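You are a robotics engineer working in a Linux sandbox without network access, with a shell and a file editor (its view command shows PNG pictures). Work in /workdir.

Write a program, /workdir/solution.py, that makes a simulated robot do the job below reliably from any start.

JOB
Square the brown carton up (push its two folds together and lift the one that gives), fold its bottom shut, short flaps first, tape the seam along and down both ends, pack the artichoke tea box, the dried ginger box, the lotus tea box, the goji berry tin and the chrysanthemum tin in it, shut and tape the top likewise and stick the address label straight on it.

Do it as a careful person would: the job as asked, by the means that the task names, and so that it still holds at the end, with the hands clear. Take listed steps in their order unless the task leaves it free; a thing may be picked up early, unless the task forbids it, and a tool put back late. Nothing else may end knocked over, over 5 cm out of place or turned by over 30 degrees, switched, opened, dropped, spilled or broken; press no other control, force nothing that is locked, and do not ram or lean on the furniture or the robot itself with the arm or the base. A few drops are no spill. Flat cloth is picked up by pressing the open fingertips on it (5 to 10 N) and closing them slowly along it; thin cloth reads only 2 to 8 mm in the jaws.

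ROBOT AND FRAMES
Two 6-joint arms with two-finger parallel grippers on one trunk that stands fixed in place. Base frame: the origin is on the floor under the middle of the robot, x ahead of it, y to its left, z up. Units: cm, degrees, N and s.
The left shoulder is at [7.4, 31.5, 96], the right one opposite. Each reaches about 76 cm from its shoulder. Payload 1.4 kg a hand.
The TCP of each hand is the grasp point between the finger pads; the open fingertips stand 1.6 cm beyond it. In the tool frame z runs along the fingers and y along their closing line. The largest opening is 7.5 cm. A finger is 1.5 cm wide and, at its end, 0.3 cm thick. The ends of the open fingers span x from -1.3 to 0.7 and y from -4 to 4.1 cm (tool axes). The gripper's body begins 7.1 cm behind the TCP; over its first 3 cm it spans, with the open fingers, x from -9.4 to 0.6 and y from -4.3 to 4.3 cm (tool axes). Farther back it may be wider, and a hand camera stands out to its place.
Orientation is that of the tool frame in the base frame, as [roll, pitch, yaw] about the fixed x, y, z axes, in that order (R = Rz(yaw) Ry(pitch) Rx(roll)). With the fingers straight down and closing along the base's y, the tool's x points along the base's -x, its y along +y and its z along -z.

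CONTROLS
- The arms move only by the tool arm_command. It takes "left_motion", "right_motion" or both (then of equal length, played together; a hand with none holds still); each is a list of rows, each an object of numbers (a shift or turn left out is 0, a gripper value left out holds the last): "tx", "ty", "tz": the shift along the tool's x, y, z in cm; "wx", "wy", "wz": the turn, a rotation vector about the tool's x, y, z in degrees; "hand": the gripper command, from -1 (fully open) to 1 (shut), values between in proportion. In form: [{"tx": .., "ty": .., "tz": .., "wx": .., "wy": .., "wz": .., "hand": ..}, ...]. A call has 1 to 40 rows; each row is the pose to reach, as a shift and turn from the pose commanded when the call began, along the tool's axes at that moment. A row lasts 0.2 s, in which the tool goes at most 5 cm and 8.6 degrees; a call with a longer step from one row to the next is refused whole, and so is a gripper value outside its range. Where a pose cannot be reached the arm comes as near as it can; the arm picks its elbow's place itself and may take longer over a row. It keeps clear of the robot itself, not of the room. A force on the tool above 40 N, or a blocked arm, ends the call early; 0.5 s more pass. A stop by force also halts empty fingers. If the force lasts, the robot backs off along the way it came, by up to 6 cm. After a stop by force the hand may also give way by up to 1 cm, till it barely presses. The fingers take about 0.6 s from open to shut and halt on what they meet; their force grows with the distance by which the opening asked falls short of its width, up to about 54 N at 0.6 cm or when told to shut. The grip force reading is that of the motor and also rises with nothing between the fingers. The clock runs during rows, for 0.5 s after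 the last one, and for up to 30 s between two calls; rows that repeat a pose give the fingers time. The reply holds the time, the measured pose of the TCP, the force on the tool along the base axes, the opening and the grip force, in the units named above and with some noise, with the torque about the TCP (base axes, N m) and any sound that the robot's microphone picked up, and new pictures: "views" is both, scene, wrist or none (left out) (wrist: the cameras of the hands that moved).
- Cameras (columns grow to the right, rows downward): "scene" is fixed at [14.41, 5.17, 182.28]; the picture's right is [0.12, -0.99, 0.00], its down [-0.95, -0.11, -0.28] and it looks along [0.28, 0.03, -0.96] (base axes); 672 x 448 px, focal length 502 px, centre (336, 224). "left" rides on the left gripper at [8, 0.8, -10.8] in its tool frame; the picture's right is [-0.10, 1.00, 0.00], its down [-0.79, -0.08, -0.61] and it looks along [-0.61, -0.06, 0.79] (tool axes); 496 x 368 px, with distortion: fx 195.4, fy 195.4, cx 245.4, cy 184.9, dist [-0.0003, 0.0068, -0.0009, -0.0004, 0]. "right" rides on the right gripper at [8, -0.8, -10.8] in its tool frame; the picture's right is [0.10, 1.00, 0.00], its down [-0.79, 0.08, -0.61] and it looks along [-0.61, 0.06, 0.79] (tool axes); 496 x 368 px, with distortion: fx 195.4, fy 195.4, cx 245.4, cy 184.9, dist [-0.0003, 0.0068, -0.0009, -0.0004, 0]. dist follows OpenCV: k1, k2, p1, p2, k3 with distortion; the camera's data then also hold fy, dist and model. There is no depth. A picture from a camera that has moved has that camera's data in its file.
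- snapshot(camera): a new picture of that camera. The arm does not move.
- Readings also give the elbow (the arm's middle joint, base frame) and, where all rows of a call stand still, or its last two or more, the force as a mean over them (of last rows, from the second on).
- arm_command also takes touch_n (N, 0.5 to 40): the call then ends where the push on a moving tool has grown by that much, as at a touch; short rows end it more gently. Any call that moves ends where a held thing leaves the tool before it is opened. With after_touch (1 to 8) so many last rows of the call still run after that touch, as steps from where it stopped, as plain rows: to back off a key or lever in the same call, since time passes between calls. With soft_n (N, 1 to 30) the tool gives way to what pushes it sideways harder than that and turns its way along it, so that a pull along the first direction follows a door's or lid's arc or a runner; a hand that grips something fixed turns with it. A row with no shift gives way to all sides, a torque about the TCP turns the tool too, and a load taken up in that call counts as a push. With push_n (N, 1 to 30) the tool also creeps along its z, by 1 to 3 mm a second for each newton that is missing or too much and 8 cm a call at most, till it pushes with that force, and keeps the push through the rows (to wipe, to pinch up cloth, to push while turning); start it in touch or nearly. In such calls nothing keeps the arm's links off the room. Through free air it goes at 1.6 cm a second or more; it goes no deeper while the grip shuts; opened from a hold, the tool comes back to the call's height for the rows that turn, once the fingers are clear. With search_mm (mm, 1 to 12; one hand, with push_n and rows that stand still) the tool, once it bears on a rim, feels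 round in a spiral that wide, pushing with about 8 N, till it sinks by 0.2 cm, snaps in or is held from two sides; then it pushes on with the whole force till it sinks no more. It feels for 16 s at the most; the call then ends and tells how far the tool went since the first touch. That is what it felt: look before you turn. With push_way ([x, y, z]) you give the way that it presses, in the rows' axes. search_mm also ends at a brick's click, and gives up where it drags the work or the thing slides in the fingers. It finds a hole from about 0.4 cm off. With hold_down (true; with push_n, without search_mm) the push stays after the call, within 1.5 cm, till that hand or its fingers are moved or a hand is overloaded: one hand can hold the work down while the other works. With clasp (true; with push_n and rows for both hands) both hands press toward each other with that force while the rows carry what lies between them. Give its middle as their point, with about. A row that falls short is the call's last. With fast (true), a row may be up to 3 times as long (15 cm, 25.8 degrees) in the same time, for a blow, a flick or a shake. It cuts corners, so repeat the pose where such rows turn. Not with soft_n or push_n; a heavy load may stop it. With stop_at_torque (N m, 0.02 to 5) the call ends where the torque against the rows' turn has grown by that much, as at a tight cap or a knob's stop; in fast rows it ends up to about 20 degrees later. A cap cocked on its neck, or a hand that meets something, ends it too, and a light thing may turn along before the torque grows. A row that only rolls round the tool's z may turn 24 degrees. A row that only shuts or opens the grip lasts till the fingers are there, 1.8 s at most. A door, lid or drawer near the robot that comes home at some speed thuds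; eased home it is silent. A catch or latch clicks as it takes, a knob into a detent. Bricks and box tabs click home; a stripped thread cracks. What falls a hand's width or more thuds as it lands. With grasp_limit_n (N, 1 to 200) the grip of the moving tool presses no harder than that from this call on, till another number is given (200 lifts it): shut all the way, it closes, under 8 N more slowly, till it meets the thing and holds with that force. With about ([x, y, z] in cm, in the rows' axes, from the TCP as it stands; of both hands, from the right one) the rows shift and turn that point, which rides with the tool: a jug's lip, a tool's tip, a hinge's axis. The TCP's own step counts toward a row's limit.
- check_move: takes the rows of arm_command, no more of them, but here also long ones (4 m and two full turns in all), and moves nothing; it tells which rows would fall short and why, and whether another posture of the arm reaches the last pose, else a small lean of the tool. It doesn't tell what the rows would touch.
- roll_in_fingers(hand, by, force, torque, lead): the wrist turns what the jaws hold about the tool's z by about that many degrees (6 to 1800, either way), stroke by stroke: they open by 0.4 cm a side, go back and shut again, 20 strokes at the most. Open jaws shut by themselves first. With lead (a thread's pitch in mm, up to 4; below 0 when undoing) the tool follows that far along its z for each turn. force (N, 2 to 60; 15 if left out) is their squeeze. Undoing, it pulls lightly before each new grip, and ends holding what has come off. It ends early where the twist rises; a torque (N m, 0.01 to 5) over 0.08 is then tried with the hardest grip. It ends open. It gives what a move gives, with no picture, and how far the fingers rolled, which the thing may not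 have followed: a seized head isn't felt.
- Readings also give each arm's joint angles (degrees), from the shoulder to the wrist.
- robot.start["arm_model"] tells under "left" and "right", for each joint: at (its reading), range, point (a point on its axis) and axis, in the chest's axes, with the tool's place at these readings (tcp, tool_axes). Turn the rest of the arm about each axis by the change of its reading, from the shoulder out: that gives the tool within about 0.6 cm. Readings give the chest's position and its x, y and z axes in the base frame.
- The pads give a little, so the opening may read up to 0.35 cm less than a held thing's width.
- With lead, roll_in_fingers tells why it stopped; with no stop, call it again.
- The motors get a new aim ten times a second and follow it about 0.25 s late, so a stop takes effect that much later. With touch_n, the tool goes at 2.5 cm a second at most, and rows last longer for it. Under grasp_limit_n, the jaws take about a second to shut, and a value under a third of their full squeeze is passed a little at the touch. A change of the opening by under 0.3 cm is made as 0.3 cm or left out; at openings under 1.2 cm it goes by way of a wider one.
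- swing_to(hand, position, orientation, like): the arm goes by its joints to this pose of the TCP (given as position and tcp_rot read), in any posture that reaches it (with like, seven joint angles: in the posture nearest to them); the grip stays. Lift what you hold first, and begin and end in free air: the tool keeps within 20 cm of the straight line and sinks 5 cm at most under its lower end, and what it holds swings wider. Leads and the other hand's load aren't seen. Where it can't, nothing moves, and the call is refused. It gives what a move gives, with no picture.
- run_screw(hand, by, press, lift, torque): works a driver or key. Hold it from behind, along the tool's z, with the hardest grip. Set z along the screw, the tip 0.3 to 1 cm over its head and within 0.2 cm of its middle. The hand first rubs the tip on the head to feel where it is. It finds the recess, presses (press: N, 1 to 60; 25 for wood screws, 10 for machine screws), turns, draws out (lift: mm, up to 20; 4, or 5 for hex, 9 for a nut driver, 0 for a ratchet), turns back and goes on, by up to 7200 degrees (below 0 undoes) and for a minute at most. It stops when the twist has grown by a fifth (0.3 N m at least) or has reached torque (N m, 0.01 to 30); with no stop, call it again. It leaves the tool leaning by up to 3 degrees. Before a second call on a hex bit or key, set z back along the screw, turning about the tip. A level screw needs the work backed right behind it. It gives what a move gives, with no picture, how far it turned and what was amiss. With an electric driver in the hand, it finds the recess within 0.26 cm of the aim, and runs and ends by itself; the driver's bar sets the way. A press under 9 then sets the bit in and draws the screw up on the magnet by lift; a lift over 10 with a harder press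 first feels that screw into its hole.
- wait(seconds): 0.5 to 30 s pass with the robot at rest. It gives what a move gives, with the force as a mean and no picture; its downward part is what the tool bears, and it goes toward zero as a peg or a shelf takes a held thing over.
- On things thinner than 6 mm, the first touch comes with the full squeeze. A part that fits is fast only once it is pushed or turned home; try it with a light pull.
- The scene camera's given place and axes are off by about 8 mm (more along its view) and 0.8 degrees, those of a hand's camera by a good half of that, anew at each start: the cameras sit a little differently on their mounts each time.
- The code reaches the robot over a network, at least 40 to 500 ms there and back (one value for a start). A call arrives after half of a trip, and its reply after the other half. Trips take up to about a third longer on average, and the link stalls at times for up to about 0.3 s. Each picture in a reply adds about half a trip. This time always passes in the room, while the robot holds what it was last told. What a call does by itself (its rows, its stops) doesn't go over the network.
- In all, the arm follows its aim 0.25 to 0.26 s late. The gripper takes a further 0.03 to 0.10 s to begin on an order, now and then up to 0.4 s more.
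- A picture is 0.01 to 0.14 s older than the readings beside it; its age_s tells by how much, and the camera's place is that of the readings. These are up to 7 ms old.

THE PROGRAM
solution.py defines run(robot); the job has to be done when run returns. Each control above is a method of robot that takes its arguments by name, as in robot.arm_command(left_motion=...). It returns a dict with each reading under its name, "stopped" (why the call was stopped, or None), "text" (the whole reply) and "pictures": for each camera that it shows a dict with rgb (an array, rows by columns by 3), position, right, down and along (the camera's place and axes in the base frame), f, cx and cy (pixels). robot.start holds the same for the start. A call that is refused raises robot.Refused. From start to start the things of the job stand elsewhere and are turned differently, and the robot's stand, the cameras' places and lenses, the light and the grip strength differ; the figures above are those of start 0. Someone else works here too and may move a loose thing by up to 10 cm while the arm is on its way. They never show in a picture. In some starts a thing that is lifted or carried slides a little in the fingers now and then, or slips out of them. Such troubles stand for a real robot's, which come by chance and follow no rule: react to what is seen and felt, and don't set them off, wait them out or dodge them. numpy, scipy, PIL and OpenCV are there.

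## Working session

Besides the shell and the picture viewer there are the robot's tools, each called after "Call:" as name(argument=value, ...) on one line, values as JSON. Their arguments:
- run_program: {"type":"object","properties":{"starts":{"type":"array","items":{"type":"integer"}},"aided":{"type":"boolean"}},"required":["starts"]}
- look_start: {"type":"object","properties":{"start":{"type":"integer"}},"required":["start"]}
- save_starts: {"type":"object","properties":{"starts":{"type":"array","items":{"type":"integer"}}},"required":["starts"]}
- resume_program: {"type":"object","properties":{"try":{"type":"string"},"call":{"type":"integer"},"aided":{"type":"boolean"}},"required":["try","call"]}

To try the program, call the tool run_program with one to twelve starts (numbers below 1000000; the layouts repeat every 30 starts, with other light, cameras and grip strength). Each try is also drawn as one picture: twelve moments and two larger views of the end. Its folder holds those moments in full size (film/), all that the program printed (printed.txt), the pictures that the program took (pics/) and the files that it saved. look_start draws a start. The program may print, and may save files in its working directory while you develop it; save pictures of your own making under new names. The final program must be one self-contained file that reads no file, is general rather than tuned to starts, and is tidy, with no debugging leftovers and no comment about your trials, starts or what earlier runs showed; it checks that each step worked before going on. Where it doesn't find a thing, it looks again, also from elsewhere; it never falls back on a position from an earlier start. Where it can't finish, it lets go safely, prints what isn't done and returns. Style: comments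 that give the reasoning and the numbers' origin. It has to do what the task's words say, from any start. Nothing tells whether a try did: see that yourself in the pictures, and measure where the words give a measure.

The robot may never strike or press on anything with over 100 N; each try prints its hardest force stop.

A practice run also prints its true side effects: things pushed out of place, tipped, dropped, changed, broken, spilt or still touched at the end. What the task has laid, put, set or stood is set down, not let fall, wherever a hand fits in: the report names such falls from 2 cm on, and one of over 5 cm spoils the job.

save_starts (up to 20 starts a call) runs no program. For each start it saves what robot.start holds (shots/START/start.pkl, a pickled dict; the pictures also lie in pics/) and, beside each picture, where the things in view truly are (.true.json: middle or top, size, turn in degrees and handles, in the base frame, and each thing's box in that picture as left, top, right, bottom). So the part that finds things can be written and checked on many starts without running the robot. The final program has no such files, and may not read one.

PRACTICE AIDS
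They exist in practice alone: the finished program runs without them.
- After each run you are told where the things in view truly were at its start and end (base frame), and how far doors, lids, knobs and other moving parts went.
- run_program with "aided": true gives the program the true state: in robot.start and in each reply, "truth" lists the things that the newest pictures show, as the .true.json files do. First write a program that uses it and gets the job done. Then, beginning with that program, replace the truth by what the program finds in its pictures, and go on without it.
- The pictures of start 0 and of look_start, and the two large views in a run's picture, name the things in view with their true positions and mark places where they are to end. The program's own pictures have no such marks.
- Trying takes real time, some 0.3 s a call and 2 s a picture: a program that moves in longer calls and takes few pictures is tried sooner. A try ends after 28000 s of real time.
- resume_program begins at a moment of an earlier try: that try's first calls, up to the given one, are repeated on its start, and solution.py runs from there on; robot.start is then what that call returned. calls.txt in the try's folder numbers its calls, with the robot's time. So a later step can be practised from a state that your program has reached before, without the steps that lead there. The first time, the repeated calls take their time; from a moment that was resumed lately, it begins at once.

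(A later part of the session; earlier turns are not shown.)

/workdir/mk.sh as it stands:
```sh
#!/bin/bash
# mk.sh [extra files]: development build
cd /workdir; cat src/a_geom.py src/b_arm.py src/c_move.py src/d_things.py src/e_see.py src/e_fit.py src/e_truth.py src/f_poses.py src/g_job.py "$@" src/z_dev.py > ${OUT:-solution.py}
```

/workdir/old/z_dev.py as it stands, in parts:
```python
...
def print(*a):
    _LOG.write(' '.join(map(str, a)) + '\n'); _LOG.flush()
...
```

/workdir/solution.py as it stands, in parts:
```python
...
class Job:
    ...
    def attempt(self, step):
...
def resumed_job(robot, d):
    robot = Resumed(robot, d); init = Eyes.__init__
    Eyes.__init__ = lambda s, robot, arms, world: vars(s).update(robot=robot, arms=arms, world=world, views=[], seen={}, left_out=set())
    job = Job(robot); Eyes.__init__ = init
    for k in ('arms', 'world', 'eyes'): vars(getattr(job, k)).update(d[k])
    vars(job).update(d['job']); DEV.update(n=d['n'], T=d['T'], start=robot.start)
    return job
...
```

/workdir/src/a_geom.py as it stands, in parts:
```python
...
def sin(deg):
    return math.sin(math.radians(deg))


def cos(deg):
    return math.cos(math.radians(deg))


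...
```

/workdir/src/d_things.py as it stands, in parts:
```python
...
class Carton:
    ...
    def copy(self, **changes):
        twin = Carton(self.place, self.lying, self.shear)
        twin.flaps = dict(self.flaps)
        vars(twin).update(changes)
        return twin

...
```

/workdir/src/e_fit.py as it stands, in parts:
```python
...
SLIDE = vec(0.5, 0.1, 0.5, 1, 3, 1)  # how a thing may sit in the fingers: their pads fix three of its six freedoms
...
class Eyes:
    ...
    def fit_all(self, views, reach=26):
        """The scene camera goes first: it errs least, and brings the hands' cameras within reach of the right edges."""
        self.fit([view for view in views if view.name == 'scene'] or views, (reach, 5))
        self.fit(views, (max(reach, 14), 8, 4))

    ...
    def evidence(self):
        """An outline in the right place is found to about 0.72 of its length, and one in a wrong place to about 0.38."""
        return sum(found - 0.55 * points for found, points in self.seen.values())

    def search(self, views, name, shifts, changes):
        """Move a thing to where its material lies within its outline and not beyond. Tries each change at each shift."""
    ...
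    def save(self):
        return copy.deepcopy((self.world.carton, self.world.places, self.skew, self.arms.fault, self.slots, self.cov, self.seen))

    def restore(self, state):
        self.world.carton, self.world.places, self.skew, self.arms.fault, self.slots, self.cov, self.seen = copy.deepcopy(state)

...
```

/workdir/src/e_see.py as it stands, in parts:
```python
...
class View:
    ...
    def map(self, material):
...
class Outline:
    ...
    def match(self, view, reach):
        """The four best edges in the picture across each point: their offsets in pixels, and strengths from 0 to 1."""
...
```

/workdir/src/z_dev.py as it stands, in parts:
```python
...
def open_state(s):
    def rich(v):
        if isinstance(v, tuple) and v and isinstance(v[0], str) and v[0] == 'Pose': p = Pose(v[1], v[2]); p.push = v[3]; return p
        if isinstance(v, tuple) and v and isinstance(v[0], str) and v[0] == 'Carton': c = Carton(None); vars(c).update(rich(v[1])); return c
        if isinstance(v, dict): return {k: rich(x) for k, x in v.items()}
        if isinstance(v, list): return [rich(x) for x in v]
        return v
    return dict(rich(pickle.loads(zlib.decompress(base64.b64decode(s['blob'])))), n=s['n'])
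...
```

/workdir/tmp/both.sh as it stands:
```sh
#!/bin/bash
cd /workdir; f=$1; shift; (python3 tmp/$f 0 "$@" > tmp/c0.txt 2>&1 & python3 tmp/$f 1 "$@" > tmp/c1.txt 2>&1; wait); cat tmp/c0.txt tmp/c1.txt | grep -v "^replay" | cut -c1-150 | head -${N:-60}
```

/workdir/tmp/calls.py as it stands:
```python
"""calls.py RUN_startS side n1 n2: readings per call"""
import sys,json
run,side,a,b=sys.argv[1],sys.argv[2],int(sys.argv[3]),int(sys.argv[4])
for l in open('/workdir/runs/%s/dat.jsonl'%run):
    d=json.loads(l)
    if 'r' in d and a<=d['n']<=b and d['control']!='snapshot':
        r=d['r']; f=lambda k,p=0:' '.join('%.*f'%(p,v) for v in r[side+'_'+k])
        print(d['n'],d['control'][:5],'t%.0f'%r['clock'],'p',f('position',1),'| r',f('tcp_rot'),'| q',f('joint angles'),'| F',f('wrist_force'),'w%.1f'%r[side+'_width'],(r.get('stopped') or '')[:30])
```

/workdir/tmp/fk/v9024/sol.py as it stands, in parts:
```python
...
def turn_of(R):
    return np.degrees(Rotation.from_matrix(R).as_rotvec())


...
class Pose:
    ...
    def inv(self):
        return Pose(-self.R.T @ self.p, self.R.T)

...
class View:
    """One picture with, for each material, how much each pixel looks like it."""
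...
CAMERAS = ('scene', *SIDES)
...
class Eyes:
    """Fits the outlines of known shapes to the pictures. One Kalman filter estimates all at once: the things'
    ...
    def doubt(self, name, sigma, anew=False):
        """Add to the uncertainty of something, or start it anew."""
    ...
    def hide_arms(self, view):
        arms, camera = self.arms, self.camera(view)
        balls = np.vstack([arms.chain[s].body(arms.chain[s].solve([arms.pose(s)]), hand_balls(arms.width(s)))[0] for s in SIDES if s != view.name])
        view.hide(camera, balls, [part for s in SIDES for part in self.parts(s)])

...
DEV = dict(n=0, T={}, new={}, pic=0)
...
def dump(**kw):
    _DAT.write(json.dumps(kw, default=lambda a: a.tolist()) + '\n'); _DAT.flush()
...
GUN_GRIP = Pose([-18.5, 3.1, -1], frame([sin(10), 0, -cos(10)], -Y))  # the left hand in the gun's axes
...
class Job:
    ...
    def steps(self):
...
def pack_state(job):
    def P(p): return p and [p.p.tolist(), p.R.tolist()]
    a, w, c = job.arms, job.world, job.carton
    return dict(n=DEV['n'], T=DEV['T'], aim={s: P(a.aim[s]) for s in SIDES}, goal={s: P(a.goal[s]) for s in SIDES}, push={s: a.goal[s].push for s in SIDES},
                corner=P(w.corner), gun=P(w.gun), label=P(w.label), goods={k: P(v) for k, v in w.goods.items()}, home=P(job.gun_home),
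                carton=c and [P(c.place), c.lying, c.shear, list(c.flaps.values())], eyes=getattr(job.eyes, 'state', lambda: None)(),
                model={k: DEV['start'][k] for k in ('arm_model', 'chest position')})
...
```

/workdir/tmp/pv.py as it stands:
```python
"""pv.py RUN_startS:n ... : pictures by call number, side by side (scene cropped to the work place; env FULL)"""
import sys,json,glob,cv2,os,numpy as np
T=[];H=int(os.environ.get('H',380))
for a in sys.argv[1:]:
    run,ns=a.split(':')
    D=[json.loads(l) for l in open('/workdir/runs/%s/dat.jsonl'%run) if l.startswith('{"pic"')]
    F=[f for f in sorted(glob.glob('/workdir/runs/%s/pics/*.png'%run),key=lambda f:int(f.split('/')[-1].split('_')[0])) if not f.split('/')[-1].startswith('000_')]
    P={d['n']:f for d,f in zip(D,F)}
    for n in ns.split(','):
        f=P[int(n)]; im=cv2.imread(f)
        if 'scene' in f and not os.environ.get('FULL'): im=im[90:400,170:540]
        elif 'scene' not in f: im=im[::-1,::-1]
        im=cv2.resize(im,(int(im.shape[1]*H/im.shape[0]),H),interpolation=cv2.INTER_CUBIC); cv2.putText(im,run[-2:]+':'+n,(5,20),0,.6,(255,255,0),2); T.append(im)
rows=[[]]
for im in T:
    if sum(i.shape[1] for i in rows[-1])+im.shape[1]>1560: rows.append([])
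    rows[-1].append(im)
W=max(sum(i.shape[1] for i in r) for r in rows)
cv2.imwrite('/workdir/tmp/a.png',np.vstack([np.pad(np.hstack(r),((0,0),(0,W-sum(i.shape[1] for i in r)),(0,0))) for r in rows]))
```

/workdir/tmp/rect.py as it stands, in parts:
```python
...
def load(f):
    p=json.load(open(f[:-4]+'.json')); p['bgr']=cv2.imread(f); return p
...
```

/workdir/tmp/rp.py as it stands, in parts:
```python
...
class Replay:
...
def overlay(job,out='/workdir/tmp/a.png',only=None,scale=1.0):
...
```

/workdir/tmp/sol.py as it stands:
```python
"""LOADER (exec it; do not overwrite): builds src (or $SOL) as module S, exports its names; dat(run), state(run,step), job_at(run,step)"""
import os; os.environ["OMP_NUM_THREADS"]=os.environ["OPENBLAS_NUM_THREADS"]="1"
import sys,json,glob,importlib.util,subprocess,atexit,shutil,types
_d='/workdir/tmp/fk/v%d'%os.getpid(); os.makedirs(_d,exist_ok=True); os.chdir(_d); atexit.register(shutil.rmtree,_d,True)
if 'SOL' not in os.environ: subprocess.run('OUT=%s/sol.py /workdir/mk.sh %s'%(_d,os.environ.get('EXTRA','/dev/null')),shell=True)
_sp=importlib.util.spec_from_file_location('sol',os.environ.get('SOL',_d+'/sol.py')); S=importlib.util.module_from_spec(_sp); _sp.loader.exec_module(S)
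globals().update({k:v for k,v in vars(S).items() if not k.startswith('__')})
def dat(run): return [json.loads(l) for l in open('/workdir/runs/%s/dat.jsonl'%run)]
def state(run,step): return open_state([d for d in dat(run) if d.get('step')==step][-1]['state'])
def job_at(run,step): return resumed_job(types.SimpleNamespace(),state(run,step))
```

```bash
cd /workdir && python3 tmp/calls.py 034_start11 left 281 289 | cut -d'|' -f1,4;  python3 tmp/calls.py 034_start11 left 299 304 | cut -d'|' -f1,4; cat > tmp/gw.py <<'EOF'
import json,glob,re
for d in sorted(glob.glob('/workdir/runs/034_start*')):
    D={x['n']:x for x in map(json.loads,open(d+'/dat.jsonl')) if 'r' in x}; o=[]
    for l in open(d+'/log.txt'):
        m=re.match(r'(\d+) grip ',l)
        if m:
            n=int(m[1]); w=[]
            while D[n]['control']!='snapshot': w.insert(0,'%.1f/%.0f'%(D[n]['r']['left_width'],D[n]['r']['left_grip_force'])); n-=1
            o.append(' '.join(w))
    print(d.split('start')[1],' | '.join(o))
EOF
python3 tmp/gw.py
```

```text
281 arm_c t553 p 63.0 31.1 78.1 | F 0 0 1 w7.2 
284 arm_c t559 p 62.5 30.9 77.5 | F -6 1 -0 w3.5 
285 arm_c t560 p 62.5 30.9 77.5 | F -7 1 -0 w0.7 
286 arm_c t562 p 62.5 31.0 77.5 | F -1 0 -0 w0.0 
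287 arm_c t564 p 62.6 31.1 77.6 | F 1 -0 -0 w7.1 
289 arm_c t567 p 60.7 29.9 85.6 | F 5 -1 -1 w7.1 
299 arm_c t586 p 57.1 35.2 77.6 | F 1 -0 1 w7.2 
302 arm_c t590 p 57.1 35.3 77.4 | F 2 -0 3 w5.2 
303 arm_c t592 p 57.1 35.3 77.4 | F 0 -1 1 w5.1 
304 arm_c t593 p 56.6 35.3 83.2 | F -1 1 -2 w5.1 
11 5.4/0 4.7/10 4.7/10 | 5.7/0 5.2/15 5.2/14 | 5.8/0 4.7/13 4.7/13 | 5.2/14 5.1/13 | 5.0/5 4.7/8 4.7/8
13 5.0/0 4.6/9 4.6/9 | 5.4/0 5.1/16 5.1/16 | 5.1/0 4.5/14 4.5/13 | 5.2/5 5.1/15 | 5.1/0 4.6/9 4.6/8
17 5.4/0 4.5/11 4.5/12 | 5.7/0 5.2/14 5.2/14 | 5.2/0 4.6/11 4.6/10 | 5.2/14 5.2/14 | 4.6/13 4.6/12
18 
2 5.7/0 4.7/9 4.7/8 | 5.1/0 4.7/8 4.7/8 | 5.4/0 4.5/14 4.5/13 | 5.6/0 4.5/8 4.5/8
21 5.6/0 4.7/12 4.7/11 | 5.7/0 5.2/16 5.2/16 | 5.6/0 4.7/12 4.7/12 | 5.6/0 5.2/8 5.2/9 | 5.6/0 4.7/12 4.7/13
22 4.9/0 4.6/12 4.6/12 | 5.7/0 5.2/15 5.2/15 | 4.5/14 4.5/13 | 5.7/0 5.2/14 5.2/14 | 4.7/8 4.7/8
23 5.3/0 4.5/9 4.5/8 | 5.3/13 5.3/12 | 5.7/0 4.7/11 4.7/11 | 5.6/0 5.2/11 5.2/11 | 5.3/1 4.6/10 4.6/10
24 4.7/0 4.5/8 4.5/7 | 5.8/0 5.2/12 5.2/12 | 4.5/9 4.5/9 | 5.3/0 5.2/15 5.2/15 | 5.0/5 4.5/14 4.5/13
3 4.5/14 4.5/13 | 5.2/9 5.2/9 | 5.4/0 4.5/13 4.5/13 | 5.2/16 5.2/15 | 4.7/13 4.6/10 | 4.7/8 4.7/7
6 
7 5.4/0 4.5/13 4.5/13 | 5.6/0 5.1/16 5.1/15 | 5.7/0 4.7/9 4.7/8 | 5.4/0 5.1/15 5.1/15 | 4.9/0 4.8/9 4.7/10
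```

```bash
cd /workdir && grep -h "slid" runs/034_start*/log.txt | awk '{print $5,$0}' | sed 's/ [0-9]* *see tape g q[^ ]*//' | tr '\n' ';' | sed 's/  */ /g; s/0\././g' | cut -c1-2200; echo; python3 tmp/calls.py 034_start18 left 140 154; H=330 python3 tmp/pv.py 034_start18:132,133,144,145,167,168,183,184
```

```text
q.77/102 slid(.1 -.1 .1 .5 -.5 .2);q.69/84 slid(.1 -.0 .3 .1 .2 .4);q.74/93 slid(.2 -.0 .3 .3 .2 .4);q.67/83 slid(.2 -.0 .3 .3 -.3 .7);q.70/92 slid(.4 .0 .1 .7 1.5 .0);q.65/76 slid(.3 .0 .3 .5 1.0 .3);q.74/93 slid(.2 -.0 .2 .2 -.3 .0);q.70/78 slid(.1 .0 .2 .1 -.6 .5);q.72/79 slid(.3 .0 .1 .2 2.1 .8);q.57/56 0/3 slid(.2 .1 .3 .3 1.8 .7);q.72/77 slid(.2 .0 .1 .4 1.0 .7);q.56/64 1/3 slid(.2 .1 .2 .8 -.0 .6);q.70/68 slid(.2 -.0 .2 -.2 -.0 -.2);q.64/60 slid(-.2 -.1 -.1 -.3 -5.2 .1);q.57/60 1/3 slid(-.3 -.2 -.2 -.6 -5.8 .3);q.68/88 slid(.2 .0 .3 -.2 2.2 .3);q.69/70 slid(.0 .1 .2 -.4 -.5 .3);q.67/90 slid(.1 -.1 -.4 .2 -.5 .6);q.63/72 slid(-.0 -.1 -.4 .2 -.6 .7);q.68/100 slid(-.0 -.0 -.1 .4 -.1 .4);q.52/78 0/3 slid(.0 .0 .1 .4 -.6 .6);q.74/120 slid(.1 -.1 .2 .4 .1 .5);q.70/106 slid(-.0 -.1 .4 .4 -.5 .5);q.73/108 slid(-.1 -.0 .4 .3 .6 -.0);q.73/96 slid(-.2 -.1 .3 -.0 -1.0 .8);q.72/118 slid(.1 -.1 -.0 -.0 -.4 .4);q.72/96 slid(-.0 -.1 .2 .1 -.2 .4);q.73/106 slid(-.1 -.1 -.0 -.2 -1.0 .9);q.73/94 slid(-.2 -.0 .1 -.2 -.9 1.1);q.79/134 slid(.1 -.1 .1 .0 -.9 .7);q.76/120 slid(-.0 -.0 .2 -.3 -1.1 .7);q.81/125 slid(-.2 -.0 .2 .4 -5.4 .4);q.80/122 slid(.0 -.0 .6 .3 -5.9 .6);q.68/119 slid(-.3 -.0 .4 .5 .2 .2);q.79/86 slid(-.4 -.1 .2 .1 -.7 .6);q.70/106 slid(-.1 -.0 .2 .0 -.1 .4);q.75/90 slid(-.1 .0 .3 .1 -2.3 .5);q.69/86 slid(.1 -.0 -.2 -.3 -1.5 1.0);q.74/78 slid(.1 .0 .3 -.2 .1 .7);q.76/90 slid(.3 .0 .1 .3 -.1 .5);q.73/79 slid(.2 -.0 .3 .2 .0 1.1);

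140 arm_c t266 p 41.9 -0.7 112.8 | r -170 43 152 | q 39 21 0 53 62 87 8 | F -2 1 -6 w2.2 
146 arm_c t274 p 41.9 -0.7 112.8 | r -169 43 152 | q 39 21 0 53 62 87 8 | F 0 -1 -3 w2.2 
147 arm_c t283 p 41.7 -10.7 111.5 | r -159 72 160 | q 51 11 0 91 4 98 9 | F -3 3 -6 w2.2 
148 arm_c t285 p 41.9 -10.7 111.3 | r -158 73 161 | q 50 12 0 92 3 98 9 | F 0 -1 3 w2.2 
149 arm_c t289 p 41.9 -10.7 111.3 | r -158 73 161 | q 50 11 0 92 3 98 9 | F 2 -2 3 w2.2 
150 arm_c t295 p 60.5 13.3 106.6 | r -103 40 -149 | q 3 30 0 85 -10 43 38 | F -5 -1 -2 w2.2 
151 arm_c t299 p 60.5 13.4 106.6 | r -103 41 -149 | q 3 30 0 85 -10 43 38 | F -2 -0 -0 w2.2 
152 arm_c t308 p 62.9 16.4 101.3 | r -105 44 -152 | q -1 38 0 82 -13 39 32 | F -6 -1 -6 w2.2 
153 arm_c t310 p 55.7 14.4 113.2 | r -143 42 178 | q 7 45 0 17 73 56 4 | F 3 0 -4 w2.2 
154 arm_c t311 p 55.8 14.5 112.8 | r -143 41 178 | q 7 46 0 17 73 56 4 | F 2 0 -3 w2.2 
```

View /workdir/tmp/a.png

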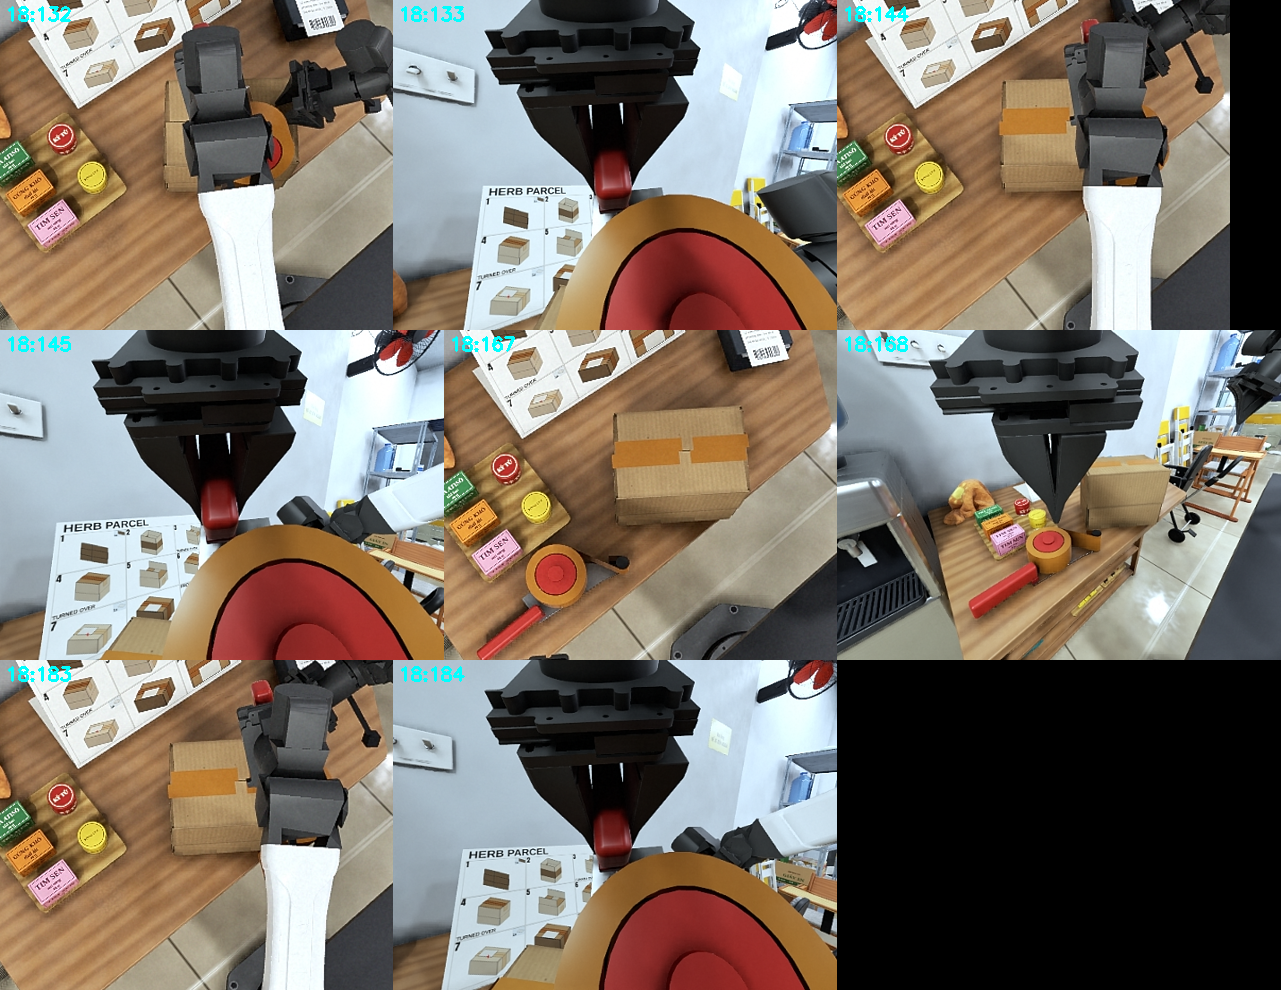

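```bash
cd /workdir && grep slid runs/034_start2[34]/log.txt | cut -c10-90; cat > tmp/blend.py <<'EOF'
import sys,json,glob,cv2,numpy as np
def pic(run,n):
    D=[json.loads(l) for l in open('/workdir/runs/%s/dat.jsonl'%run) if l.startswith('{"pic"')]
    F=[f for f in sorted(glob.glob('/workdir/runs/%s/pics/*.png'%run),key=lambda f:int(f.split('/')[-1].split('_')[0])) if not f.split('/')[-1].startswith('000_')]
    return cv2.imread({d['n']:f for d,f in zip(D,F)}[n])[::-1,::-1]
T=[]
for a in sys.argv[1:]:
    run,ns=a.split(':'); a,b=[pic(run,int(n)) for n in ns.split(',')]
    e=cv2.Canny(b,40,90); a=a.copy(); a[e>0]=(0,255,0); T.append(cv2.resize(a[120:,120:],None,fx=1.35,fy=1.35))
cv2.imwrite('/workdir/tmp/a.png',np.hstack(T))
EOF
n=$(grep slid runs/034_start24/log.txt | awk '{print $1}' | tr '\n' ' '); set -- $n; m=$(grep slid runs/034_start23/log.txt | awk '{print $1}' | tr '\n' ' '); echo $n $m
```

```text
start23/log.txt:153  see tape g q0.72/118  slid(0.1 -0.1 -0.0 -0.0 -0.4 0.4)
start23/log.txt:165  see tape g q0.72/96  slid(-0.0 -0.1 0.2 0.1 -0.2 0.4)
start23/log.txt:411  see tape g q0.73/106  slid(-0.1 -0.1 -0.0 -0.2 -1.0 0.9)
start23/log.txt:423  see tape g q0.73/94  slid(-0.2 -0.0 0.1 -0.2 -0.9 1.1)
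start24/log.txt:134  see tape g q0.79/134  slid(0.1 -0.1 0.1 0.0 -0.9 0.7)
start24/log.txt:146  see tape g q0.76/120  slid(-0.0 -0.0 0.2 -0.3 -1.1 0.7)
start24/log.txt:393  see tape g q0.81/125  slid(-0.2 -0.0 0.2 0.4 -5.4 0.4)
start24/log.txt:405  see tape g q0.80/122  slid(0.0 -0.0 0.6 0.3 -5.9 0.6)
134 146 393 405 153 165 411 423
```

```bash
cd /workdir && python3 tmp/blend.py 034_start24:134,393 034_start18:133,145 034_start18:133,184
```

```text
(no output)
```

View /workdir/tmp/a.png

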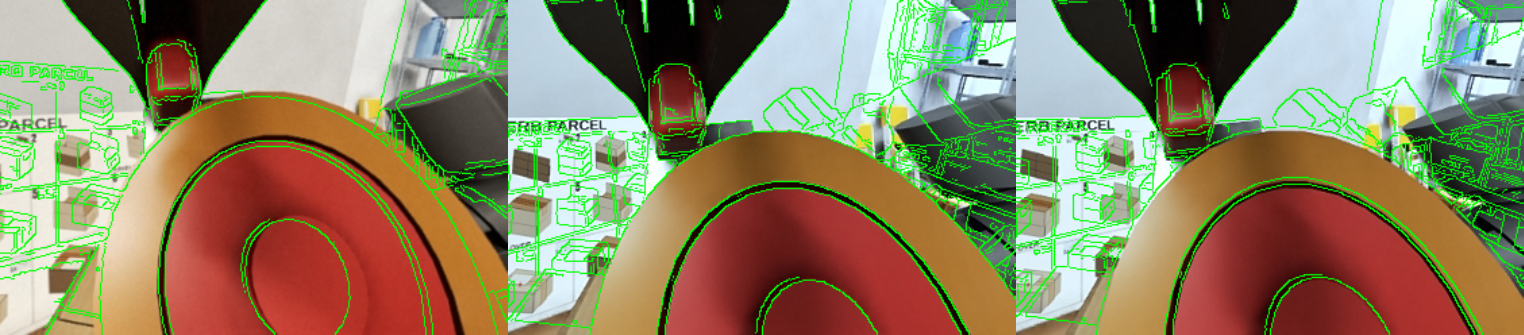

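```bash
cd /workdir && cat > tmp/gt.py <<'EOF'
import json,glob,re,sys,numpy as np
for d in sorted(glob.glob('/workdir/runs/%s_start*'%sys.argv[1])):
    D={x['n']:x for x in map(json.loads,open(d+'/dat.jsonl')) if 'r' in x}; o=[]
    for l in open(d+'/log.txt'):
        m=re.search(r'slid\((.*)\)',l)
        if m: s=m[1].split()[4]
        m=re.match(r'(\d+) ran (right|top)',l)
        if m:
            T={t['name']:t for t in D[int(m[1])]['r'].get('truth',[])}; g,c=T.get('red tape gun'),T.get('brown carton')
            if not g or not c: o.append('?'); continue
            second=c['centre'][2]<82; yaw=np.radians((c['yaw']+90+90)%180-90); ex=np.array([np.cos(yaw),np.sin(yaw)])
            x=(np.array(g['centre'][:2])-c['centre'][:2])@ex+(7.675 if second else -7.675)*-1*-1
            o.append(('[%s] '%s)*(m[2]=='right')+'x%.1f t%.0f'%(x,g['tilt']))
    print(d.split('start')[1],' '.join(o))
EOF
python3 tmp/gt.py 034
```

```text
11 [0.2] x-0.6 t91 x-0.0 t91 [-0.3] x-0.5 t90 x-0.2 t91
13 [1.0] x-0.5 t92 x-0.1 t92 [-0.6] x-0.6 t90 x0.0 t91
17 [1.8] x-0.6 t93 x0.3 t92 [-0.0] x-0.3 t90 x0.2 t91
18 [-5.2] x-0.6 t86 x-0.1 t88 [-5.8] x-1.3 t83 x3.4 t84
2 [-0.5] x-0.3 t91 x0.2 t91
21 [-0.6] x-0.2 t90 x0.1 t90 [-0.6] x-0.5 t90 x0.4 t91
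22 [-0.5] x-0.3 t90 x-1.1 t90 [-1.0] x-0.6 t91 x-0.3 t90
23 [-0.2] x-0.4 t90 x0.0 t91 [-0.9] x-0.5 t90 x0.9 t91
24 [-1.1] x-0.1 t89 x-0.0 t90 [-5.9] x-0.2 t90 x0.1 t91
3 [-0.7] x-0.3 t90 x-0.7 t91 [-2.3] x-0.4 t91 x-0.6 t91
6 
7 [0.1] x-0.6 t91 x-0.2 t92 [0.0] x1.0 t91 x0.3 t91
```

```bash
cd /workdir && cat > tmp/grab.py <<'EOF'
"""grab.py PART RUN : replays the taping steps with the run's own program and pickles the job at each check_gun and after each look of check_tape"""
import os,sys,glob,pickle
RUN=sys.argv[2]; os.environ['SOL']=glob.glob('/workdir/runs/%s_start*/solution.py'%RUN)[0]
exec(open('/workdir/tmp/sol.py').read()); exec(open('/workdir/tmp/rp.py').read())
os.makedirs('/workdir/tmp/gr',exist_ok=True); S.LIMIT=1e9
def keep(job,tag):
    P=job.eyes.robot._r
    pickle.dump(dict(state=pack_state(job),run=run,pics=list(P.last[-3:]),slots=job.eyes.slots),open('/workdir/tmp/gr/%s_%s_%d.pkl'%(tag,run,DEV['n']),'wb'))
_pic=Replay.pic
def pic(s,n): s.__dict__.setdefault('last',[]).append(n); return _pic(s,n)
Replay.pic=pic
cg=Job.check_gun
def check_gun(s): keep(s,'gun'); cg(s)
Job.check_gun=check_gun
sh=Eyes.shows
def shows(s,m,p,n):
    if len(p)==22: keep(job,'tape')
    return sh(s,m,p,n)
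Eyes.shows=shows
for k,d in enumerate(sorted(glob.glob('/workdir/runs/%s_start*'%RUN))):
    if k%2!=int(sys.argv[1]): continue
    run=d.split('/')[-1]
    for step in (4,13):
        try: st=state(run,step)
        except Exception: continue
        job=resumed_job(Replay(run,st['n'],st['n']+68),st)
        try: job.attempt(job.steps()[step][1])
        except Exception as e: print(run,step,type(e).__name__,e)
EOF
time tmp/both.sh grab.py 034; ls tmp/gr | wc -l
```

```text
034_start18 4 Done 
034_start7 13 KeyError 457
78
real	4m55.017s
user	8m47.847s
sys	0m1.638s
```

```bash
cd /workdir && cat > tmp/ld.py <<'EOF'
"""ld(file): the job as pickled by grab.py, with its last three views"""
import pickle
_RP={}
def ld(f):
    d=pickle.load(open(f,'rb')); st=open_state(d['state']); P=_RP.get(d['run']) or _RP.setdefault(d['run'],Replay(d['run'],0,10**9)); P.n=st['n']
    job=resumed_job(P,st); e=job.eyes; e.views=[]
    for name,n in zip(CAMERAS,d['pics']):
        v=View(name,P.pic(n)); v.cast=e.casts[name]; e.hide_arms(v); e.views.append(v)
    return job
EOF
cat > tmp/t.py <<'EOF'
exec(open('/workdir/tmp/sol.py').read()); exec(open('/workdir/tmp/rp.py').read()); exec(open('/workdir/tmp/ld.py').read())
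job=ld(sorted(glob.glob('/workdir/tmp/gr/gun_034_start18_*'))[1]); overlay(job,only=['tape gun','left'])
EOF
python3 tmp/t.py
```

```text
(no output)
```

View /workdir/tmp/a.png

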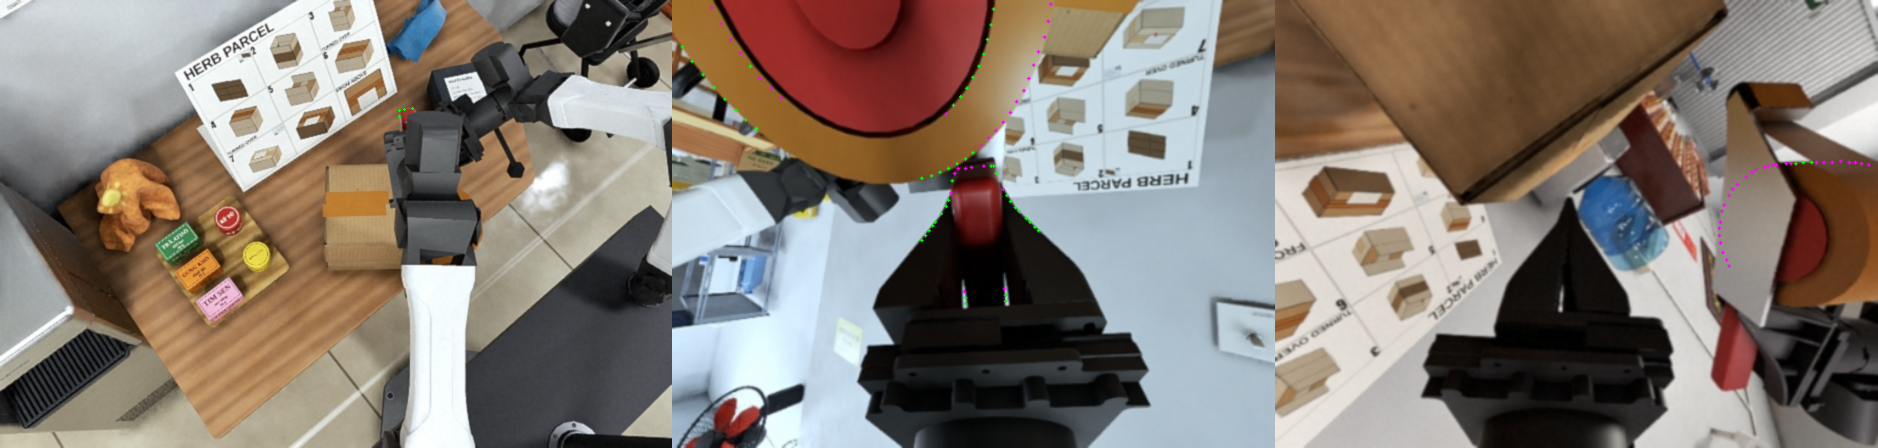

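```bash
cd /workdir && cat > tmp/t.py <<'EOF'
exec(open('/workdir/tmp/sol.py').read()); exec(open('/workdir/tmp/rp.py').read()); exec(open('/workdir/tmp/ld.py').read())
for k,f in enumerate(sorted(glob.glob('/workdir/tmp/gr/gun_*'))):
    if k%2!=int(sys.argv[1]): continue
    job=ld(f); e=job.eyes; n='tape gun'; job.world.places[n]=GUN_GRIP.inv(); b=e.save(); o=[]
    for views in (e.views[:2],e.views):
      for sc in (0.3,1):
        best=None
        for reach in (6,26):
            e.restore(b); e.doubt(n,SLIDE*[1,1,1,1,sc,1],anew=True); e.fit_all(views,reach); g=job.world.places[n]@GUN_GRIP
            r=(e.evidence(),turn_of(g.R)[1],e.seen[n],np.sqrt(e.cov[e.slots[n][4],e.slots[n][4]]))
            best=max(best,r) if best else r
        o.append('%5.1f %4.1f/%d s%.1f e%.0f'%(best[1],best[2][0],best[2][1],best[3],best[0]))
    print(f[-11:-4].replace('art','').replace('rt',''),' | '.join(o),flush=True)
EOF
time tmp/both.sh t.py
```

```text
t11_133  -0.2 83.3/105 s0.6 e191 |  -0.4 81.7/103 s0.8 e190 |  -0.2 81.4/102 s0.6 e279 |  -0.4 82.6/103 s0.8 e280
t11_416   0.1 73.8/95 s0.6 e161 |   0.1 73.4/95 s0.7 e161 |   0.1 72.8/95 s0.6 e224 |   0.1 71.5/93 s0.7 e224
t13_161   0.4 69.7/94 s0.7 e149 |   1.1 69.0/92 s1.1 e150 |   0.4 69.7/94 s0.7 e235 |   1.2 68.4/92 s1.1 e236
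t13_421  -0.1 71.3/94 s0.6 e144 |  -0.4 70.9/93 s0.8 e142 |  -0.1 72.6/94 s0.6 e231 |  -0.4 72.3/94 s0.8 e228
t17_133   0.4 57.4/77 s0.8 e160 |   1.6 57.3/78 s1.3 e161 |   0.4 56.3/77 s0.8 e232 |   1.2 57.5/78 s1.3 e236
t17_391   0.1 57.3/77 s0.8 e133 |   0.2 62.6/81 s1.2 e133 |   0.2 57.5/77 s0.8 e206 |  -0.0 60.2/79 s1.3 e206
t18_131  -0.1 49.4/69 s0.7 e176 |  -0.1 47.8/68 s1.0 e175 |  -0.1 49.0/69 s0.7 e244 |  -0.3 48.0/67 s1.0 e244
t18_182  -0.1 36.9/59 s0.8 e166 |  -4.9 39.9/62 s1.0 e166 |  -0.0 39.4/92 s0.7 e195 |  -5.2 43.6/94 s1.0 e197
t21_173  -0.3 44.7/80 s0.7 e155 |  -0.6 46.6/83 s1.0 e156 |  -0.0 48.3/106 s0.7 e182 |  -0.3 45.3/105 s1.0 e182
t21_432  -0.2 45.8/80 s0.8 e91 |  -0.7 46.4/80 s1.4 e93 |  -0.1 45.3/114 s0.8 e113 |  -0.2 44.6/111 s1.4 e113
t22_144  -0.2 77.3/105 s0.6 e160 |  -0.3 77.1/105 s0.8 e159 |  -0.3 79.0/136 s0.6 e178 |  -0.4 79.5/137 s0.8 e178
t22_401  -0.4 70.1/95 s0.6 e147 |  -1.0 74.1/96 s0.7 e151 |  -0.5 72.6/125 s0.6 e172 |  -0.8 74.6/127 s0.7 e171
t23_163  -0.1 73.5/97 s0.7 e159 |  -0.2 71.8/96 s0.9 e156 |  -0.1 72.8/127 s0.7 e180 |  -0.1 72.7/128 s0.9 e180
t23_421  -0.4 74.6/96 s0.7 e117 |  -0.7 72.9/96 s1.0 e116 |  -0.5 76.4/126 s0.7 e135 |  -0.9 76.1/128 s1.0 e134
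t24_144  -0.6 97.3/122 s0.4 e123 |  -1.0 96.2/121 s0.5 e122 |  -0.7 97.9/154 s0.4 e151 |  -0.9 97.5/153 s0.5 e150
t24_403  -3.1 95.8/124 s0.5 e158 |  -5.9 98.0/122 s0.5 e162 |  -3.1 100.8/163 s0.5 e176 |  -5.9 97.6/157 s0.5 e179
2_145  -0.3 51.0/70 s0.6 e160 |  -0.8 49.2/69 s0.9 e157 |  -0.2 50.1/103 s0.6 e182 |  -0.5 52.6/100 s0.9 e186
3_143  -0.3 70.1/86 s0.6 e160 |  -0.6 70.1/86 s0.7 e160 |  -0.1 69.8/117 s0.6 e187 |  -0.3 70.3/114 s0.7 e188
3_423  -1.5 71.7/90 s0.5 e142 |  -2.2 70.4/89 s0.7 e142 |  -1.5 73.1/123 s0.5 e175 |  -2.2 72.7/121 s0.7 e177
7_175  -0.0 61.7/79 s0.7 e148 |  -0.6 61.1/79 s1.1 e146 |  -0.0 62.8/104 s0.7 e177 |  -0.2 62.5/105 s1.1 e175
7_434  -0.4 61.1/78 s0.6 e113 |  -0.3 59.0/76 s0.8 e110 |  -0.4 63.2/107 s0.6 e118 |  -0.5 63.8/105 s0.7 e121
t11_145   0.2 58.4/82 s0.6 e162 |   0.4 58.9/82 s0.8 e163 |   0.2 61.1/114 s0.6 e200 |   0.6 63.5/117 s0.8 e198
t11_428  -0.2 55.1/80 s0.6 e147 |  -0.4 53.8/79 s0.8 e145 |  -0.1 58.2/114 s0.6 e179 |  -0.2 59.3/111 s0.8 e181
t13_173   0.4 50.1/73 s0.8 e158 |   1.2 50.0/74 s1.4 e155 |   0.3 52.4/105 s0.8 e187 |   1.3 50.7/108 s1.4 e182
t13_433  -0.2 54.1/77 s0.6 e119 |  -0.3 57.6/79 s0.8 e122 |  -0.2 57.9/106 s0.6 e157 |  -0.3 58.2/108 s0.8 e156
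t17_145   0.2 37.8/59 s0.8 e161 |   1.3 37.9/60 s1.5 e162 |   0.2 37.4/90 s0.8 e180 |   1.4 40.2/92 s1.5 e186
t17_403  -0.1 39.4/65 s0.7 e111 |  -0.3 36.5/63 s1.0 e110 |  -0.1 37.7/92 s0.7 e132 |  -0.2 39.4/94 s0.9 e136
t18_143  -0.2 37.8/57 s0.8 e166 |  -4.8 37.9/57 s1.1 e163 |  -0.3 40.7/90 s0.8 e195 |  -4.7 42.1/91 s1.1 e193
t21_161  -0.0 62.1/92 s0.6 e158 |   0.2 64.1/94 s0.8 e160 |   0.0 60.9/90 s0.6 e233 |  -0.0 63.9/93 s0.8 e236
t21_420   0.1 67.6/97 s0.7 e144 |   0.1 68.8/98 s1.0 e145 |   0.1 68.7/99 s0.7 e216 |   0.3 68.8/98 s1.0 e218
t22_132   0.0 93.6/120 s0.6 e175 |   0.2 93.0/120 s0.8 e175 |   0.1 93.4/120 s0.6 e252 |   0.1 92.1/121 s0.8 e250
t22_389  -0.0 79.8/106 s0.6 e162 |  -0.3 83.4/110 s0.7 e161 |   0.1 80.7/107 s0.6 e234 |  -0.4 82.1/109 s0.7 e233
t23_151  -0.1 87.6/119 s0.6 e154 |  -0.3 87.8/118 s0.8 e154 |  -0.2 86.2/117 s0.6 e226 |  -0.4 87.0/118 s0.8 e227
t23_409  -0.6 78.0/106 s0.6 e147 |  -1.1 79.0/105 s0.8 e148 |  -0.5 79.0/107 s0.6 e211 |  -1.1 79.8/108 s0.8 e209
t24_132  -0.5 113.6/137 s0.5 e167 |  -0.9 113.2/135 s0.5 e167 |  -0.6 111.5/135 s0.5 e238 |  -0.9 112.3/134 s0.5 e240
t24_391  -3.6 107.3/129 s0.5 e176 |  -5.2 103.7/124 s0.5 e177 |  -3.6 107.3/129 s0.5 e243 |  -5.2 106.0/125 s0.5 e243
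2_133   0.5 60.6/87 s0.7 e166 |   1.9 61.2/87 s1.1 e170 |   0.5 61.6/87 s0.7 e244 |   1.7 62.9/86 s1.1 e248
3_131   0.2 85.3/117 s0.6 e151 |   0.2 84.7/116 s0.7 e151 |   0.2 85.1/116 s0.6 e232 |   0.3 86.1/116 s0.7 e233
3_411  -0.0 77.4/107 s0.6 e154 |  -0.1 73.9/103 s0.7 e153 |  -0.0 77.6/108 s0.6 e229 |  -0.1 74.7/103 s0.7 e229
7_163  -0.3 60.7/87 s0.7 e141 |  -0.6 61.9/86 s1.0 e143 |  -0.2 61.8/86 s0.7 e225 |  -0.6 62.7/88 s1.0 e222
7_422  -0.0 67.5/88 s0.7 e142 |  -0.0 71.3/91 s0.9 e143 |  -0.0 68.2/89 s0.7 e223 |  -0.1 68.1/90 s1.0 e223
real	2m10.557s
user	3m56.135s
sys	0m10.455s
```

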